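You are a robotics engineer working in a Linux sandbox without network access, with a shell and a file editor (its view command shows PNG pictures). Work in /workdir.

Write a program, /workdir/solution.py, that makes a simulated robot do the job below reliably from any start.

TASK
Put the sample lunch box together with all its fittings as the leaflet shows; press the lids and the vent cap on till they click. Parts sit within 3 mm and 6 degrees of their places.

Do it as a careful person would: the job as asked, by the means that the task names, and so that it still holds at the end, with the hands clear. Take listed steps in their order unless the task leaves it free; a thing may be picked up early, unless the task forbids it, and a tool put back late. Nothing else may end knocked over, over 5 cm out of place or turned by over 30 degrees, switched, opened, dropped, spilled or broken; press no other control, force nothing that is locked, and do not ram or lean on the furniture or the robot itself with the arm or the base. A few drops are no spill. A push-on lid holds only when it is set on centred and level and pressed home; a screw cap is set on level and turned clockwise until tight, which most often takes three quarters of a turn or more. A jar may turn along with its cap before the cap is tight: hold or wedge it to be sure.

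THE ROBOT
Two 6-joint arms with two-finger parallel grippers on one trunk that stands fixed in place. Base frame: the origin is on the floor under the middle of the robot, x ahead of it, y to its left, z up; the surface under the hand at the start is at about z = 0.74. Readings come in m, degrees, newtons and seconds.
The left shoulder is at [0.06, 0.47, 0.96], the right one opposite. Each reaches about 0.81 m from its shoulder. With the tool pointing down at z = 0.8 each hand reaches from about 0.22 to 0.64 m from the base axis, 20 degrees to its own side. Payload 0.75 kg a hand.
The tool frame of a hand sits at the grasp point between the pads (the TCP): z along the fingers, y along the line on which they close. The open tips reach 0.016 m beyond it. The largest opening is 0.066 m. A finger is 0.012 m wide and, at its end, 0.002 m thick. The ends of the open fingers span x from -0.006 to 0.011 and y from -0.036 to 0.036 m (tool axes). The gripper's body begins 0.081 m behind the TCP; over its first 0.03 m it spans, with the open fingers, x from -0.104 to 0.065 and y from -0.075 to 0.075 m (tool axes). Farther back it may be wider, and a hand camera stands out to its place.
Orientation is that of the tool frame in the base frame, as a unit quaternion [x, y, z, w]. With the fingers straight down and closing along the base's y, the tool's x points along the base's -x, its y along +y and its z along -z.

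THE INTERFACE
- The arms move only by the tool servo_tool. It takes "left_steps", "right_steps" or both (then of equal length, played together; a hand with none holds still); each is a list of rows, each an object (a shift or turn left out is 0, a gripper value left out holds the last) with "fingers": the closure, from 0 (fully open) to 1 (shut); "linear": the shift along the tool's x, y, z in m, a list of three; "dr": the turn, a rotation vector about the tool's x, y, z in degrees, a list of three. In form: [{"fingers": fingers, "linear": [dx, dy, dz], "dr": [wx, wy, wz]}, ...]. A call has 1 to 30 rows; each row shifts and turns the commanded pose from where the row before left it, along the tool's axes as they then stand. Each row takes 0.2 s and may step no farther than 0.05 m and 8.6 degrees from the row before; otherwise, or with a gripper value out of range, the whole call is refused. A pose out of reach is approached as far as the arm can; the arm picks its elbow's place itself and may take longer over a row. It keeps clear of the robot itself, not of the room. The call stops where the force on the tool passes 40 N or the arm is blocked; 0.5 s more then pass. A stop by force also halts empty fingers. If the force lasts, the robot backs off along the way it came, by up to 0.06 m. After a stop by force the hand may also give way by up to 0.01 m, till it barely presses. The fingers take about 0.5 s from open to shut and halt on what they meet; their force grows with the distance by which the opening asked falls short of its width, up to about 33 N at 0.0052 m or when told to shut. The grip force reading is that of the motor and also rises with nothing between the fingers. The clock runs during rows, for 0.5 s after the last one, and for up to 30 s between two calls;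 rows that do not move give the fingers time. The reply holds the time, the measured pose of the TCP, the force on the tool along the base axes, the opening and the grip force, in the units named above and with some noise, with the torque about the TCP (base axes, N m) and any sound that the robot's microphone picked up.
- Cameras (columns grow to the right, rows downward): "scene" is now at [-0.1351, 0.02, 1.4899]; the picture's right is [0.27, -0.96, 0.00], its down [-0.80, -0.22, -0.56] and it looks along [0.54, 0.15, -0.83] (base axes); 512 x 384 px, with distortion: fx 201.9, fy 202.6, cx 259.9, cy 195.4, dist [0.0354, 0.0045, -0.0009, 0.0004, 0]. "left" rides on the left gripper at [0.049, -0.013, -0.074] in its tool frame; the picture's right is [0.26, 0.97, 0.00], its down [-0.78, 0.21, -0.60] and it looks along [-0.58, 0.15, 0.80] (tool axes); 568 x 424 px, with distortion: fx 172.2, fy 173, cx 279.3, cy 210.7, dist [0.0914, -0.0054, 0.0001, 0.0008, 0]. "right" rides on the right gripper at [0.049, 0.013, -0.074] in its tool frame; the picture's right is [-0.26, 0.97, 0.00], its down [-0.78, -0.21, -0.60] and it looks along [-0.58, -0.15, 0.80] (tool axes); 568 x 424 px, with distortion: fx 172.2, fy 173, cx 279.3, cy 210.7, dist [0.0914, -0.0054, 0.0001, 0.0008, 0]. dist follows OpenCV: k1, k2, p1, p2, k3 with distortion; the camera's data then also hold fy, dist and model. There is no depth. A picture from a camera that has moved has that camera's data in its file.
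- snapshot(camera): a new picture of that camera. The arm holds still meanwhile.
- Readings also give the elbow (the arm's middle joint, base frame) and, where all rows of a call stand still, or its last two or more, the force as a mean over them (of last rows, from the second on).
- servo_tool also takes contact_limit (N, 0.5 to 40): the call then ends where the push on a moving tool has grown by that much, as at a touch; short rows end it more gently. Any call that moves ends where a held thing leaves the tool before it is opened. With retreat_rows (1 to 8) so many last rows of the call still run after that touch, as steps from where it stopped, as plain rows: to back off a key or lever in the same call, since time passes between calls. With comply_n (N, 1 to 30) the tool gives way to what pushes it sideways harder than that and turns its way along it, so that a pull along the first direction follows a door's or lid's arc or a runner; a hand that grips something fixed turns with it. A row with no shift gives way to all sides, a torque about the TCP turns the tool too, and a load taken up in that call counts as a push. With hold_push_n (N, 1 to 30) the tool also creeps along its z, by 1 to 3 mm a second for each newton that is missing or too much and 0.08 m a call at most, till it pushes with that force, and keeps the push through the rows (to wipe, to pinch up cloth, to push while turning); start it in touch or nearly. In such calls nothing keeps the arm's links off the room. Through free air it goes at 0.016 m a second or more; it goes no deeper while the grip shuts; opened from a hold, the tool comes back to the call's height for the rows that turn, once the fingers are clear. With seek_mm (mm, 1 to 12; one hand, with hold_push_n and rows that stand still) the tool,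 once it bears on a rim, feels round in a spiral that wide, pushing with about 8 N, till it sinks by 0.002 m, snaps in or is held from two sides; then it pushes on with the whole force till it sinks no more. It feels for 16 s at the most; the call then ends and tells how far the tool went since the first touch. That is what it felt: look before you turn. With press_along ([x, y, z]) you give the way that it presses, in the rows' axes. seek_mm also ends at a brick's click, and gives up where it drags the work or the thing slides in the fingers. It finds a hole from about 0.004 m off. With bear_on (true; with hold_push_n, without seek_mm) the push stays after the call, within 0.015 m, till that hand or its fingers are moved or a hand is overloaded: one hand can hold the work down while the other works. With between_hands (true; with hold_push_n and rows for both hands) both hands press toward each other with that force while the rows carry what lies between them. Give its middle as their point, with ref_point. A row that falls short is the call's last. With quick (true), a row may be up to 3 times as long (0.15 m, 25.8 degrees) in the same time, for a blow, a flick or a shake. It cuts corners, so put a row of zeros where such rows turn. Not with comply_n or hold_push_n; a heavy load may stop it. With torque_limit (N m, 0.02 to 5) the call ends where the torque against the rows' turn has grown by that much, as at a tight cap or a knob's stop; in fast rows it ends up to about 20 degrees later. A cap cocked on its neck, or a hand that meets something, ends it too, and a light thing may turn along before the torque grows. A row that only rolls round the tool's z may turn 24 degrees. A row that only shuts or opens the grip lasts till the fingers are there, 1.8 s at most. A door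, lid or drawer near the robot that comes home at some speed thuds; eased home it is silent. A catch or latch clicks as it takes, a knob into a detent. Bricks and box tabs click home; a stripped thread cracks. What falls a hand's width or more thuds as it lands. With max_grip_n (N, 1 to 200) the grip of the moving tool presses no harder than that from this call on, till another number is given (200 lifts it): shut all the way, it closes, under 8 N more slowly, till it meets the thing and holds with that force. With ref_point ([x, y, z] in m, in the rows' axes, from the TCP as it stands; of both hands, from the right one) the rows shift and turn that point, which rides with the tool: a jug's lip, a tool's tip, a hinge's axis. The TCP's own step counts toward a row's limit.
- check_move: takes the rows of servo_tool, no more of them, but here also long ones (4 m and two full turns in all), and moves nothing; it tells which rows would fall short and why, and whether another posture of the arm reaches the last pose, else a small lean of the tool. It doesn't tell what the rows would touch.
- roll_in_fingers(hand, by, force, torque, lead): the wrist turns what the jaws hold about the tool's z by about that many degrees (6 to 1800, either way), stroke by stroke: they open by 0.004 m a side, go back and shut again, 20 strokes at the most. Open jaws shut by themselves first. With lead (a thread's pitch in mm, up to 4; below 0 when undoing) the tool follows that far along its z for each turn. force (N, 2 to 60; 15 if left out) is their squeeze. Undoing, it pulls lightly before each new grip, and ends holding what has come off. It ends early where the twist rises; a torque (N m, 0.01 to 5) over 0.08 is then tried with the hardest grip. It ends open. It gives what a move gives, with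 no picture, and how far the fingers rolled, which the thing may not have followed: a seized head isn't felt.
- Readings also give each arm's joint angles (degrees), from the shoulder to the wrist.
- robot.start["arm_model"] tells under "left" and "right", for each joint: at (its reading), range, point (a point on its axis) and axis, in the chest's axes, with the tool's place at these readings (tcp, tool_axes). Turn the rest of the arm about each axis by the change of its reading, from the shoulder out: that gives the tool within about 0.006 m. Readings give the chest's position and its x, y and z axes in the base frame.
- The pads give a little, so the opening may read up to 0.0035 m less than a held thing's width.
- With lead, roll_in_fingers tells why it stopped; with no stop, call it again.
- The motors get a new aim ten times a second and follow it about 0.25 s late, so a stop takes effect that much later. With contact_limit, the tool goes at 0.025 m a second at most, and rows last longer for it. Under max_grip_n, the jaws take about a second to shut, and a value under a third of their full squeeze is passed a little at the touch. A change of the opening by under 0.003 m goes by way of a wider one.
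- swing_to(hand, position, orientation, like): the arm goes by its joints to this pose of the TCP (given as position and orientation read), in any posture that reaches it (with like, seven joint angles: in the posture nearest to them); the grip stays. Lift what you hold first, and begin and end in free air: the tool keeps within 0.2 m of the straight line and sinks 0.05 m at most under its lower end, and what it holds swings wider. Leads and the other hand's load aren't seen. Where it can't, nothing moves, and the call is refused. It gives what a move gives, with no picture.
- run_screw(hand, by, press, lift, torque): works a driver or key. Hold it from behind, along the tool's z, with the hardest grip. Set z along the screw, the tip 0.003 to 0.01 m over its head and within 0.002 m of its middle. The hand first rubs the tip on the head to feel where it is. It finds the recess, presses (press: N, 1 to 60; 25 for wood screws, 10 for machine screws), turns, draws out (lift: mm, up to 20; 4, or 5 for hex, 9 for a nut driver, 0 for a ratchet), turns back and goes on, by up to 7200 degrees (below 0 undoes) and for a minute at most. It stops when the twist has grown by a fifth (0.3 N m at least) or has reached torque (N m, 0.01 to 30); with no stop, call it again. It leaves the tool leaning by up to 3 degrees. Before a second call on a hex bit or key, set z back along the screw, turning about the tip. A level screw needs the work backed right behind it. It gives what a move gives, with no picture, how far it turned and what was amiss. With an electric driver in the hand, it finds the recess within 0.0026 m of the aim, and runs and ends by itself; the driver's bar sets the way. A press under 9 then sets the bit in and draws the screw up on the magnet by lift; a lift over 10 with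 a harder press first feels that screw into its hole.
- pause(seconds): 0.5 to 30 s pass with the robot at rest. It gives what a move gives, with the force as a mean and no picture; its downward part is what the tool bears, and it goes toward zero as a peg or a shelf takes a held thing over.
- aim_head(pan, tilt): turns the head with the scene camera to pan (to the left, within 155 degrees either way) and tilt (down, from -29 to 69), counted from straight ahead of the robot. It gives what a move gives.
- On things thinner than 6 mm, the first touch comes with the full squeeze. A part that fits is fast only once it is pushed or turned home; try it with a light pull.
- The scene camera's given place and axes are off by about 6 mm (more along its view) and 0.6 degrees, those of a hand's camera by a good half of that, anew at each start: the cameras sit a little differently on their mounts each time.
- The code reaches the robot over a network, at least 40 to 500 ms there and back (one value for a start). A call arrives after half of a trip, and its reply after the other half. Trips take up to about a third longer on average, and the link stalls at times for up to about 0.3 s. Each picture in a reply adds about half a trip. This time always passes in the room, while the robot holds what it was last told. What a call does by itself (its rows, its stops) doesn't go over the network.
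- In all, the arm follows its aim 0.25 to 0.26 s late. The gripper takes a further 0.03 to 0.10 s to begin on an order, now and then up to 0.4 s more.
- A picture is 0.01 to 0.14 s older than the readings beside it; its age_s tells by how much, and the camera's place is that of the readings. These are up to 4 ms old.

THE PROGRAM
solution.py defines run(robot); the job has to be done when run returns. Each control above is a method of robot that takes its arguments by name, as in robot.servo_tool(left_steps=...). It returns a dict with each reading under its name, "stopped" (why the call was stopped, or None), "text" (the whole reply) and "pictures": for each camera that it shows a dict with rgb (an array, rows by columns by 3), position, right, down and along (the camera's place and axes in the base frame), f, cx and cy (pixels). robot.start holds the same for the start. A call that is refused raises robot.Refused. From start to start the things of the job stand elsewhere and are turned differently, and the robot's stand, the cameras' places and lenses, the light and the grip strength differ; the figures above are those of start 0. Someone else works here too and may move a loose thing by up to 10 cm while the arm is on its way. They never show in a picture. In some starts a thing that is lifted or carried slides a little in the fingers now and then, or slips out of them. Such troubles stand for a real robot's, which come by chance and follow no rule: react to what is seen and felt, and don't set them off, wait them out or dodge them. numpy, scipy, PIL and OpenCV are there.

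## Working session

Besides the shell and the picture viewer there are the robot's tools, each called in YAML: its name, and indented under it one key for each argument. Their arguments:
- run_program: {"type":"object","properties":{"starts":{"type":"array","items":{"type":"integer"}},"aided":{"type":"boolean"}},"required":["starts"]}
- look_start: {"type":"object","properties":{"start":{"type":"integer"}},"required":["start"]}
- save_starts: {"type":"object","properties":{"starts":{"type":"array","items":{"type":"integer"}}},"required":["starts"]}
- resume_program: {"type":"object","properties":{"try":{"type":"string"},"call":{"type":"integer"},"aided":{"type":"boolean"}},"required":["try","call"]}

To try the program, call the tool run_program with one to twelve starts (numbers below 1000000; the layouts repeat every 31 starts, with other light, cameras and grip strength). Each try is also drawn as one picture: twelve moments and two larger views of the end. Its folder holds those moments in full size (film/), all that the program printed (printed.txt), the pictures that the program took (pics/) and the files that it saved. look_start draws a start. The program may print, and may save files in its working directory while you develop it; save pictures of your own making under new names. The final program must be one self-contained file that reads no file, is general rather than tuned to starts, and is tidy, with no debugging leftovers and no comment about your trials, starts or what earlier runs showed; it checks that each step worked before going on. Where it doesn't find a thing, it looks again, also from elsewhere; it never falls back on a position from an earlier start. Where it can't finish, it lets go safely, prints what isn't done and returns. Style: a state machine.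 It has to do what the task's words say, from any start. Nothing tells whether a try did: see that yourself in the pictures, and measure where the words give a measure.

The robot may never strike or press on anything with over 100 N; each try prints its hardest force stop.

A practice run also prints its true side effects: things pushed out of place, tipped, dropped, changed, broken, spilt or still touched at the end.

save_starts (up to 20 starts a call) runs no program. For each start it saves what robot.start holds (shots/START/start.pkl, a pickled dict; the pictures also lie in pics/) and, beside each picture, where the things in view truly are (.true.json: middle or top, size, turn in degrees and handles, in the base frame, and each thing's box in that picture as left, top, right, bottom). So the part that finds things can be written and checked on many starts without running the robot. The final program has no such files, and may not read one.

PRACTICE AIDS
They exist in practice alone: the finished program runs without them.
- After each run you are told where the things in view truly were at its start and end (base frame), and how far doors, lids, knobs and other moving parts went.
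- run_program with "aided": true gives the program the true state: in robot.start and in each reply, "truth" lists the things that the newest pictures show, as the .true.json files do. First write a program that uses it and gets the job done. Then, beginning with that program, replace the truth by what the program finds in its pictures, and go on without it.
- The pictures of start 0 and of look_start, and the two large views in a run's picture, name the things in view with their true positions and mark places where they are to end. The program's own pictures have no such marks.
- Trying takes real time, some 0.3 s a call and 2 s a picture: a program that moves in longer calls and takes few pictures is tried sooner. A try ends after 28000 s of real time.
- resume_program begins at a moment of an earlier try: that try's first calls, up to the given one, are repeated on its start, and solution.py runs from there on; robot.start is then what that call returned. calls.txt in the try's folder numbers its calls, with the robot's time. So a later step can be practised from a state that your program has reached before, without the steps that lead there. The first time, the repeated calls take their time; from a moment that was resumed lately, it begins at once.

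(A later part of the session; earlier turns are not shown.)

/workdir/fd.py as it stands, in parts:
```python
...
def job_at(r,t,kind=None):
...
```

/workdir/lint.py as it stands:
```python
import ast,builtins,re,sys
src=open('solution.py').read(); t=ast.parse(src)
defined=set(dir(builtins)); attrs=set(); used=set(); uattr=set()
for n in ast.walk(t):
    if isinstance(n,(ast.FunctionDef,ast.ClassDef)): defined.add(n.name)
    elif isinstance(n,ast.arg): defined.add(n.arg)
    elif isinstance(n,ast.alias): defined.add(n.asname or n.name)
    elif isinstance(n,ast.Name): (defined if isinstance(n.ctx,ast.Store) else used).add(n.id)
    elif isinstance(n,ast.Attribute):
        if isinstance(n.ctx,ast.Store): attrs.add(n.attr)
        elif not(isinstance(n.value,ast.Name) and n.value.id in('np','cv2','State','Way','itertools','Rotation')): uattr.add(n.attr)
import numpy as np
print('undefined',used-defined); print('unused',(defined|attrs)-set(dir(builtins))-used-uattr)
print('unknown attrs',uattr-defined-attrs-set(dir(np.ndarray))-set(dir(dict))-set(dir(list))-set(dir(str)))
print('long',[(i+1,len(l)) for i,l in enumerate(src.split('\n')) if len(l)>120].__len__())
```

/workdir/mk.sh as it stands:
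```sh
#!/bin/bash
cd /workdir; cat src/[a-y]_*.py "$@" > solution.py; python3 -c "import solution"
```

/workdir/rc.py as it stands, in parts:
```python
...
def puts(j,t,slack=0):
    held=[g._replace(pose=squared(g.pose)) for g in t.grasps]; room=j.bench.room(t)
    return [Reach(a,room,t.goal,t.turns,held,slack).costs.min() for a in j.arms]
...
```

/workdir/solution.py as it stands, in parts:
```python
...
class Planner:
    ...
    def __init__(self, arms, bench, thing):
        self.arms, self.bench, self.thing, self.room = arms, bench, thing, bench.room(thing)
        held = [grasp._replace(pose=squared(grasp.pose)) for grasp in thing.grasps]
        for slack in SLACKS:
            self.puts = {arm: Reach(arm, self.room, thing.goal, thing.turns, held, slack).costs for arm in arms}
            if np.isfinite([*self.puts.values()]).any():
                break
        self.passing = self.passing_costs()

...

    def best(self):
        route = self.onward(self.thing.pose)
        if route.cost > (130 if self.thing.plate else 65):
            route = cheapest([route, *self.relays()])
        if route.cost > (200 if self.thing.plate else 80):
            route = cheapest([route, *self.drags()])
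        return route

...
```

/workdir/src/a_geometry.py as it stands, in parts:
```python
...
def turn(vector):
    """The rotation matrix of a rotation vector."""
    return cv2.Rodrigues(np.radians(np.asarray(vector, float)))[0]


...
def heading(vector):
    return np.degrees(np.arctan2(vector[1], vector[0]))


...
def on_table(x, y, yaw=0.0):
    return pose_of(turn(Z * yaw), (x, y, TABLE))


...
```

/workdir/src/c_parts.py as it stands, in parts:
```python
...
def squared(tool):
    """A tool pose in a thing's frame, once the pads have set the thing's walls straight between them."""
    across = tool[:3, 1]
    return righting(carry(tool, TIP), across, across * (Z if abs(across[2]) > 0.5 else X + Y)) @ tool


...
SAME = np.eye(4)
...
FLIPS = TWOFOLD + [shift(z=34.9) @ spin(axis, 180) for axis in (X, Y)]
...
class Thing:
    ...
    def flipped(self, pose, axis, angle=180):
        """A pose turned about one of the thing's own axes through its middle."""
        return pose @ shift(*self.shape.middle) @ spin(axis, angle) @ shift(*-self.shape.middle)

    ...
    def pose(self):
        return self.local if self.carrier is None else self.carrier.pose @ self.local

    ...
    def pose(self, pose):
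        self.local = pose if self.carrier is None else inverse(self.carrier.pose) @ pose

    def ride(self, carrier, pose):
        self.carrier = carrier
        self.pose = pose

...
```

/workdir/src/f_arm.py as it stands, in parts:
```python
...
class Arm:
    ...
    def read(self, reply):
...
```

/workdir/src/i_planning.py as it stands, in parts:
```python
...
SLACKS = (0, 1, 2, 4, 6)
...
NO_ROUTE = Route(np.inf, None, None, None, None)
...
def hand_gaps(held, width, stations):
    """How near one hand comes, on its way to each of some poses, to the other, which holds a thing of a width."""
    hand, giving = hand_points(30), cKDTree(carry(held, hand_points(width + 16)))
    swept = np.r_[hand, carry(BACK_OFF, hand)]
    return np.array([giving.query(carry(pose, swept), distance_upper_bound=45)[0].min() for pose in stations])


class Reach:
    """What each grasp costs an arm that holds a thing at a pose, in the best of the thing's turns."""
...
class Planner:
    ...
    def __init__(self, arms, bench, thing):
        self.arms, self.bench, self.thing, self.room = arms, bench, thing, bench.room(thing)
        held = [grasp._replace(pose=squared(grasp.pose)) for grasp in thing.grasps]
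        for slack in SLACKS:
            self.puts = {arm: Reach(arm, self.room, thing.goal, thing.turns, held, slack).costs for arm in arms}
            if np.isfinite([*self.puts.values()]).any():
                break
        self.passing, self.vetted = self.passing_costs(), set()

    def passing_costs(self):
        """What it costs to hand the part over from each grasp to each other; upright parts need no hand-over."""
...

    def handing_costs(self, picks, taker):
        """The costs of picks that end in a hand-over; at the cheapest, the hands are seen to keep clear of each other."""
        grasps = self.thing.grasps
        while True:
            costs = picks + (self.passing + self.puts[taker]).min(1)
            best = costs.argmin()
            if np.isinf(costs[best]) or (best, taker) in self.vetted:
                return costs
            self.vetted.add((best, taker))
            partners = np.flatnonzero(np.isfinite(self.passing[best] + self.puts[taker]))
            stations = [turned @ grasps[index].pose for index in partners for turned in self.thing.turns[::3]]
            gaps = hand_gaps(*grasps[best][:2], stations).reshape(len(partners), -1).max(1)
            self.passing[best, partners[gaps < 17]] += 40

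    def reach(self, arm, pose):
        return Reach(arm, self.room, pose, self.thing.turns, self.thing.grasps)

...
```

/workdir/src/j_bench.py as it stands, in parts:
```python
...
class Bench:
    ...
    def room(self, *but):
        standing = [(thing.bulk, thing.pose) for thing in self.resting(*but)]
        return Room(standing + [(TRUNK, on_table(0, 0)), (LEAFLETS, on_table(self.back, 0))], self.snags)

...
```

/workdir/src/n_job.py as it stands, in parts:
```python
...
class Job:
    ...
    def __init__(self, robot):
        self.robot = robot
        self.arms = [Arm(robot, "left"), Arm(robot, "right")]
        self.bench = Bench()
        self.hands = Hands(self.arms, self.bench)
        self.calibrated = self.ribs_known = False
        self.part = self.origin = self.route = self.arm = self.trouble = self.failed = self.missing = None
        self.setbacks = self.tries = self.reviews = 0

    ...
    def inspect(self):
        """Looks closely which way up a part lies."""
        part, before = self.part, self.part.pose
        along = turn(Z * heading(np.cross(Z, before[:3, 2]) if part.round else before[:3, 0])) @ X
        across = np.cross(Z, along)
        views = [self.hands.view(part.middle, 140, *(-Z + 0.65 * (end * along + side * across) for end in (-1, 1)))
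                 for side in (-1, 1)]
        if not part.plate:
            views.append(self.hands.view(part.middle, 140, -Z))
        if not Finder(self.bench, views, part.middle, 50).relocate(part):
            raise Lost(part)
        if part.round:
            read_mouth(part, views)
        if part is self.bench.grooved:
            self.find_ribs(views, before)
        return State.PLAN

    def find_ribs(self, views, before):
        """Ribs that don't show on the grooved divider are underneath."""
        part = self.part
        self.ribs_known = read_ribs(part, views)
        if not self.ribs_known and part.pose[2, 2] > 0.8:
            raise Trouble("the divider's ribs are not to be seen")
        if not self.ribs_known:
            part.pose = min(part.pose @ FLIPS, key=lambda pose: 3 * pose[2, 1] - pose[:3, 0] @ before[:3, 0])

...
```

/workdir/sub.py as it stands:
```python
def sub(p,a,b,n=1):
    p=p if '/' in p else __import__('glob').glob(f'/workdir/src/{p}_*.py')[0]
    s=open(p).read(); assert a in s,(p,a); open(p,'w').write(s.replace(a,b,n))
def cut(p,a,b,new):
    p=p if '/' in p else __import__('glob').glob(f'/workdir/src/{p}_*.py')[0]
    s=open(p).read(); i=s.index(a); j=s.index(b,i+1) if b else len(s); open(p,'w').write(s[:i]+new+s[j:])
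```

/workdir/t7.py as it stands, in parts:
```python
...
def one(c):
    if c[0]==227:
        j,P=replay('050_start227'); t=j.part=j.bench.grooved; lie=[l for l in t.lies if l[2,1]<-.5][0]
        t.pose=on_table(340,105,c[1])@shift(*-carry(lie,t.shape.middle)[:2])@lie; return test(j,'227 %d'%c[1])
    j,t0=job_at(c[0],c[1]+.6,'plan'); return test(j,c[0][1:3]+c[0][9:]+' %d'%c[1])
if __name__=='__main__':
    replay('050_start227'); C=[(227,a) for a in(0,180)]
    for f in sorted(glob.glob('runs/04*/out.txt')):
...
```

```bash
cd /workdir && head -20 src/a_geometry.py | grep import; python3 - <<'E'
from sub import *
s=open('src/i_planning.py').read(); a=s.index('    def handing_costs'); b=s.index('    def reach(self, arm, pose)')
open('src/i_planning.py','w').write(s[:a]+'''    def leaves_room(self, index, taker):
        """Whether a grasp on a divider lets the other hand get at it, whichever long edge proves to be its top."""
        if (index, taker) not in self.roomy:
            thing, (held, width, _) = self.thing, self.thing.grasps[index]
            stations = [turned @ grasp.pose for turned in thing.turns
                        for grasp in itertools.compress(thing.grasps, np.isfinite(self.puts[taker]))]
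            self.roomy[index, taker] = all(hand_gaps(flip @ held, width, stations).max() > 18
                                           for flip in (SAME, thing.flipped(SAME, Y)))
        return self.roomy[index, taker]

    def handing_costs(self, picks, taker):
        """What each pick costs together with the hand-over and the fitting that follow it."""
        costs = picks + (self.passing + self.puts[taker]).min(1)
        for index in np.argsort(costs)[:(costs < costs.min() + 20).sum() * self.thing.plate]:
            if self.leaves_room(index, taker):
                break
            costs[index] += 20
        return costs

'''+s[b:])
sub('i','self.passing, self.vetted = self.passing_costs(), set()','self.passing, self.roomy = self.passing_costs(), {}')
sub('n','self.find_ribs(views, before)','self.find_ribs(views)')
sub('n','''    def find_ribs(self, views, before):
        """Ribs that don't show on the grooved divider are underneath."""''','''    def find_ribs(self, views):
        """Ribs that don't show on the grooved divider are underneath; it still points the way it was laid down."""''')
sub('n','''            part.pose = min(part.pose @ FLIPS, key=lambda pose: 3 * pose[2, 1] - pose[:3, 0] @ before[:3, 0])''','''            laid = part.pose if self.route.spot is None else self.route.spot
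            part.pose = min(part.pose @ FLIPS, key=lambda pose: 3 * pose[2, 1] - pose[:3, 0] @ laid[:3, 0])''')
sub('n','''        self.part = self.origin = self.route = self.arm = self.trouble = self.failed = self.missing = None
''','''        self.part = self.origin = self.arm = self.trouble = self.failed = self.missing = None
        self.route = NO_ROUTE
''')
sub('n','''        part, before = self.part, self.part.pose
        along = turn(Z * heading(np.cross(Z, before[:3, 2]) if part.round else before[:3, 0])) @ X''','''        part = self.part
        along = turn(Z * heading(np.cross(Z, part.pose[:3, 2]) if part.round else part.pose[:3, 0])) @ X''')
E
sed -i 's/on_table(340,105,c\[1\])/on_table(*c[1])/; s/for a in(0,180)\]/for a in((310,90,0),(310,90,180),(310,105,0),(310,105,180))]/; s/227 %d.%c\[1\]/227 %s'"'"'%(c[1],)/' t7.py; time timeout 560 python3 t7.py; grep -n "route" exp/log.py | cut -c1-200
```

```text
import itertools
import re
from collections import namedtuple
from enum import Enum
import cv2
import numpy as np
from scipy.ndimage import gaussian_filter1d
from scipy.spatial import ConvexHull, cKDTree
from scipy.spatial.transform import Rotation
24
227 (310, 90, 0) | HAND l x40 t15 s1 69 0s ok33 FAIL8 | HAND l x-40 t10 s1 72 0s ok23 okinf
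227 (310, 90, 180) | HAND l x40 t0 s-1 66 0s okinf FAIL12 | HAND l x40 t10 s1 66 1s ok40 FAIL10
227 (310, 105, 0) | HAND l x40 t15 s1 74 0s ok33 FAIL8 | HAND l x40 t15 s1 94 1s
227 (310, 105, 180) | HAND l x-40 t-15 s-1 85 0s FAIL8 ok33 | HAND l x-40 t-15 s-1 105 1s
40169 256 | HAND l x40 t-15 s-1 74 0s okinf ok16 | HAND l x40 t-20 s-1 74 0s okinf ok20
40176 254 | HAND r x40 t-25 s1 71 0s okinf okinf | HAND r x40 t-25 s1 71 1s
40189 183 | HAND l x40 t-5 s1 83 0s okinf FAIL5 | HAND l x40 t-5 s1 103 1s
42201 161 | HAND l x40 t0 s1 63 0s okinf ok30 | HAND l x40 t0 s1 63 0s
43191 172 | HAND l x-40 t5 s-1 70 0s ok23 okinf | HAND l x-40 t5 s-1 70 0s
43194 193 | HAND l x40 t5 s-1 63 0s okinf ok29 | HAND l x40 t5 s-1 63 0s
43198 183 | HAND l x40 t15 s-1 81 0s ok35 FAIL5 | HAND l x40 t15 s-1 101 1s
44191 169 | HAND l x-40 t5 s-1 70 0s ok23 okinf | HAND l x-40 t5 s-1 70 0s
44194 193 | HAND l x40 t5 s-1 63 0s okinf ok29 | HAND l x40 t5 s-1 63 0s
44198 180 | HAND l x40 t15 s-1 81 0s ok35 FAIL5 | HAND l x40 t15 s-1 101 1s
44198 271 | HAND l x40 t15 s-1 82 0s ok35 FAIL5 | HAND l x40 t15 s-1 102 1s
44201 164 | HAND l x40 t0 s1 63 0s okinf ok30 | HAND l x40 t0 s1 63 0s
46204 319 | HAND r x40 t0 s-1 63 0s okinf ok36 | HAND r x40 t0 s-1 63 0s
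46207 309 | HAND r x40 t-20 s1 69 0s okinf okinf | HAND r x40 t-20 s1 69 1s
46210 166 | RELA l x-40 t5 s-1 93 1s | RELA l x-40 t5 s1 93 2s
46210 317 | HAND r x40 t0 s-1 63 0s okinf ok15 | HAND r x40 t0 s1 63 0s okinf ok21
48221 345 | HAND r x40 t0 s1 67 0s okinf FAIL11 | HAND r x40 t-10 s1 67 0s okinf ok22
48221 465 | HAND r x40 t0 s1 67 0s okinf FAIL11 | HAND r x40 t-10 s1 67 0s okinf ok22
49221 327 | HAND r x40 t0 s1 67 0s okinf FAIL11 | HAND r x40 t-10 s1 67 0s okinf ok22
49221 437 | HAND r x40 t0 s1 67 0s okinf FAIL11 | HAND r x40 t-10 s1 67 0s okinf ok22
12:            if name=='plan': P('  route',j.route.way.name,j.arm.side,float(j.route.cost),'open',j.route.hold.opening,'at',carry(j.route.hold.pose,TIP),'tilt',float(angle_between((j.part.pose@j.rout
real	0m32.417s
user	1m0.200s
sys	0m0.998s
```

```bash
cd /workdir && python3 - <<'E'
from sub import *
s=open('src/i_planning.py').read(); a=s.index('    def leaves_room'); b=s.index('    def reach(self, arm, pose)')
open('src/i_planning.py','w').write(s[:a]+'''    def crowding(self, grasp, taker):
        """What it costs that a grasp on a divider is in the other hand's way, or is if top and bottom are mixed up."""
        thing = self.thing
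        stations = [turned @ other.pose for turned in thing.turns
                    for other in itertools.compress(thing.grasps, np.isfinite(self.puts[taker]))]
        return sum(cost for cost, flip in ((120, SAME), (20, thing.flipped(SAME, Y)))
                   if hand_gaps(flip @ grasp.pose, grasp.width, stations).max() < 18)

    def handing_costs(self, picks, taker):
        """What each pick costs with the hand-over and the fitting after it; only the cheapest are looked into."""
        costs = picks + (self.passing + self.puts[taker]).min(1)
        for index in np.argsort(costs, kind="stable"):
            if index != costs.argmin() or np.isinf(costs[index]) or not self.thing.plate:
                break
            if (index, taker) not in self.crowdings:
                self.crowdings[index, taker] = self.crowding(self.thing.grasps[index], taker)
            costs[index] += self.crowdings[index, taker]
        return costs

'''+s[b:])
sub('i','self.passing, self.roomy =','self.passing, self.crowdings =')
E
time timeout 560 python3 t7.py | cut -d'|' -f1,3
cat > t8.py <<'E'
from fd import *
j,t0=job_at('049_start221',603,'plan'); b=j.bench
for t in b.things:
    if t is not b.box: t.local=None; t.carrier=None; t.fitted=False
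print(b.back)
for x,y,yaw in itertools.product((535,560,585),(-20,20,160),(-97,-90,-83)):
    b.box.pose=on_table(x,y,yaw); o=[]
    for t in b.parts: t.local=None; t.carrier=None; t.fitted=False
    for t in b.parts:
        held=[g._replace(pose=squared(g.pose)) for g in t.grasps]; room=b.room()
        o.append(next((s for s in SLACKS if any(np.isfinite(Reach(a,room,t.goal,t.turns,held,s).costs.min()) for a in j.arms)),'-'))
        t.ride(t.base,t.goal); t.fitted=True
    print(x,y,yaw,''.join(map(str,o)),end='\n' if yaw==-83 else ' | ')
E
python3 t8.py
```

```text
24
227 (310, 90, 0) | HAND l x-40 t10 s1 72 1s ok23 okinf
227 (310, 90, 180) | HAND l x40 t-10 s-1 66 1s okinf ok23
227 (310, 105, 0) | HAND l x40 t15 s1 94 1s
227 (310, 105, 180) | RELA l x-40 t-10 s1 101 6s
40169 256 | HAND l x40 t-20 s-1 74 0s okinf ok20
40176 254 | HAND r x40 t-25 s1 71 1s
40189 183 | HAND l x40 t-5 s1 103 1s
42201 161 | HAND l x40 t0 s1 63 0s
43191 172 | HAND l x-40 t5 s-1 70 0s
43194 193 | HAND l x40 t5 s-1 63 0s
43198 183 | HAND l x40 t15 s-1 101 1s
44191 169 | HAND l x-40 t5 s-1 70 0s
44194 193 | HAND l x40 t5 s-1 63 0s
44198 180 | HAND l x40 t15 s-1 101 1s
44198 271 | HAND l x40 t15 s-1 102 1s
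44201 164 | HAND l x40 t0 s1 63 0s
46204 319 | HAND r x40 t0 s-1 63 0s
46207 309 | HAND r x40 t-20 s1 69 1s
46210 166 | RELA l x-40 t5 s1 93 2s
46210 317 | HAND r x40 t0 s1 63 0s okinf ok21
48221 345 | HAND r x40 t-10 s1 67 0s okinf ok22
48221 465 | HAND r x40 t-10 s1 67 0s okinf ok22
49221 327 | HAND r x40 t-10 s1 67 0s okinf ok22
49221 437 | HAND r x40 t-10 s1 67 0s okinf ok22
751.0008412799156
535 -20 -97 00000000000 | 535 -20 -90 00000000000 | 535 -20 -83 00000000000
535 20 -97 00001000000 | 535 20 -90 00101000000 | 535 20 -83 00100000000
535 160 -97 00000000000 | 535 160 -90 00000000000 | 535 160 -83 00000000000
560 -20 -97 00000000000 | 560 -20 -90 00100000000 | 560 -20 -83 00100000000
560 20 -97 00422000000 | 560 20 -90 00422100000 | 560 20 -83 00101000000
560 160 -97 00000000000 | 560 160 -90 00000000000 | 560 160 -83 00000000000
585 -20 -97 46061600600 | 585 -20 -90 0-122100-00 | 585 -20 -83 04101000000
585 20 -97 0--6-400-00 | 585 20 -90 41--4600000 | 585 20 -83 -0--4-00000
585 160 -97 00000000000 | 585 160 -90 00000000000 | 585 160 -83 00100000000
real	0m35.048s
user	1m5.572s
sys	0m1.043s
```

```bash
cd /workdir && python3 - <<'E'
from sub import *
sub('i','''            if np.isfinite([*self.puts.values()]).any():
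                break
''','''            self.fittable = np.isfinite([*self.puts.values()]).any()
            if self.fittable:
                break
''')
sub('i','''    def best(self):
''','''    def best(self):
        if not self.fittable:
            return NO_ROUTE
''')
E
./mk.sh && python3 lint.py | grep -v unknown && python3 t7.py | cut -d'|' -f1,3 | head -4 && cp solution.py old/solution_056.py && rm -rf old/src_056 && cp -r src old/src_056 && diff old/solution_050.py solution.py | grep '^>'
```

```text
undefined {'trouble'}
unused {'press', 'recover', '_', 'check', 'choose', 'review', 'calibrate', 'approach', 'inspect', 'finish', 'release'}
long 0
24
227 (310, 90, 0) | HAND l x-40 t10 s1 72 1s ok23 okinf
227 (310, 90, 180) | HAND l x40 t-10 s-1 66 1s okinf ok23
227 (310, 105, 0) | HAND l x40 t15 s1 94 1s
> BACK_OFF = shift(z=-55)
> def hand_gaps(held, width, stations):
>     """How near one hand comes, on its way to each of some poses, to the other, which holds a thing of a width."""
>     hand, giving = hand_points(30), cKDTree(carry(held, hand_points(width + 16)))
>     swept = np.r_[hand, carry(BACK_OFF, hand)]
>     return np.array([giving.query(carry(pose, swept), distance_upper_bound=45)[0].min() for pose in stations])
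> 
> 
>     def __init__(self, arms, bench, thing):
>         for slack in SLACKS:
>             self.puts = {arm: Reach(arm, self.room, thing.goal, thing.turns, held, slack).costs for arm in arms}
>             self.fittable = np.isfinite([*self.puts.values()]).any()
>             if self.fittable:
>                 break
>         self.passing, self.crowdings = self.passing_costs(), {}
>     def crowding(self, grasp, taker):
>         """What it costs that a grasp on a divider is in the other hand's way, or is if top and bottom are mixed up."""
>         thing = self.thing
>         stations = [turned @ other.pose for turned in thing.turns
>                     for other in itertools.compress(thing.grasps, np.isfinite(self.puts[taker]))]
>         return sum(cost for cost, flip in ((120, SAME), (20, thing.flipped(SAME, Y)))
>                    if hand_gaps(flip @ grasp.pose, grasp.width, stations).max() < 18)
> 
>     def handing_costs(self, picks, taker):
>         """What each pick costs with the hand-over and the fitting after it; only the cheapest are looked into."""
>         costs = picks + (self.passing + self.puts[taker]).min(1)
>         for index in np.argsort(costs, kind="stable"):
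>             if index != costs.argmin() or np.isinf(costs[index]) or not self.thing.plate:
>                 break
>             if (index, taker) not in self.crowdings:
>                 self.crowdings[index, taker] = self.crowding(self.thing.grasps[index], taker)
>             costs[index] += self.crowdings[index, taker]
>         return costs
> 
>         if not self.fittable:
>             return NO_ROUTE
>                                (Way.HAND_OVER, self.handing_costs(pick.costs, other))):
>     gaps = hand_gaps(held, giver.opening, stations)
>         rival = tight.support * np.clip(tight.count / (loose.count + 3), 1, 1.5)
>         slid = loose.support > max(rival + 0.14, 0.45) and moved > 1.5
>         for height in [*np.arange(thing.lead - 7, 4, -19), -1.5]:
>             allowed = 7.5 if thing.plate and height < 10 else 4.8 if thing.snaps else 3.2
>         self.part = self.origin = self.arm = self.trouble = self.failed = self.missing = None
>         self.route = NO_ROUTE
>         part = self.part
>         along = turn(Z * heading(np.cross(Z, part.pose[:3, 2]) if part.round else part.pose[:3, 0])) @ X
>             self.find_ribs(views)
>     def find_ribs(self, views):
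>         """Ribs that don't show on the grooved divider are underneath; it still points the way it was laid down."""
>             laid = part.pose if self.route.spot is None else self.route.spot
>             part.pose = min(part.pose @ FLIPS, key=lambda pose: 3 * pose[2, 1] - pose[:3, 0] @ laid[:3, 0])
>         self.route = Planner(self.arms, self.bench, self.part).best()
>         if np.isinf(self.route.cost):
```

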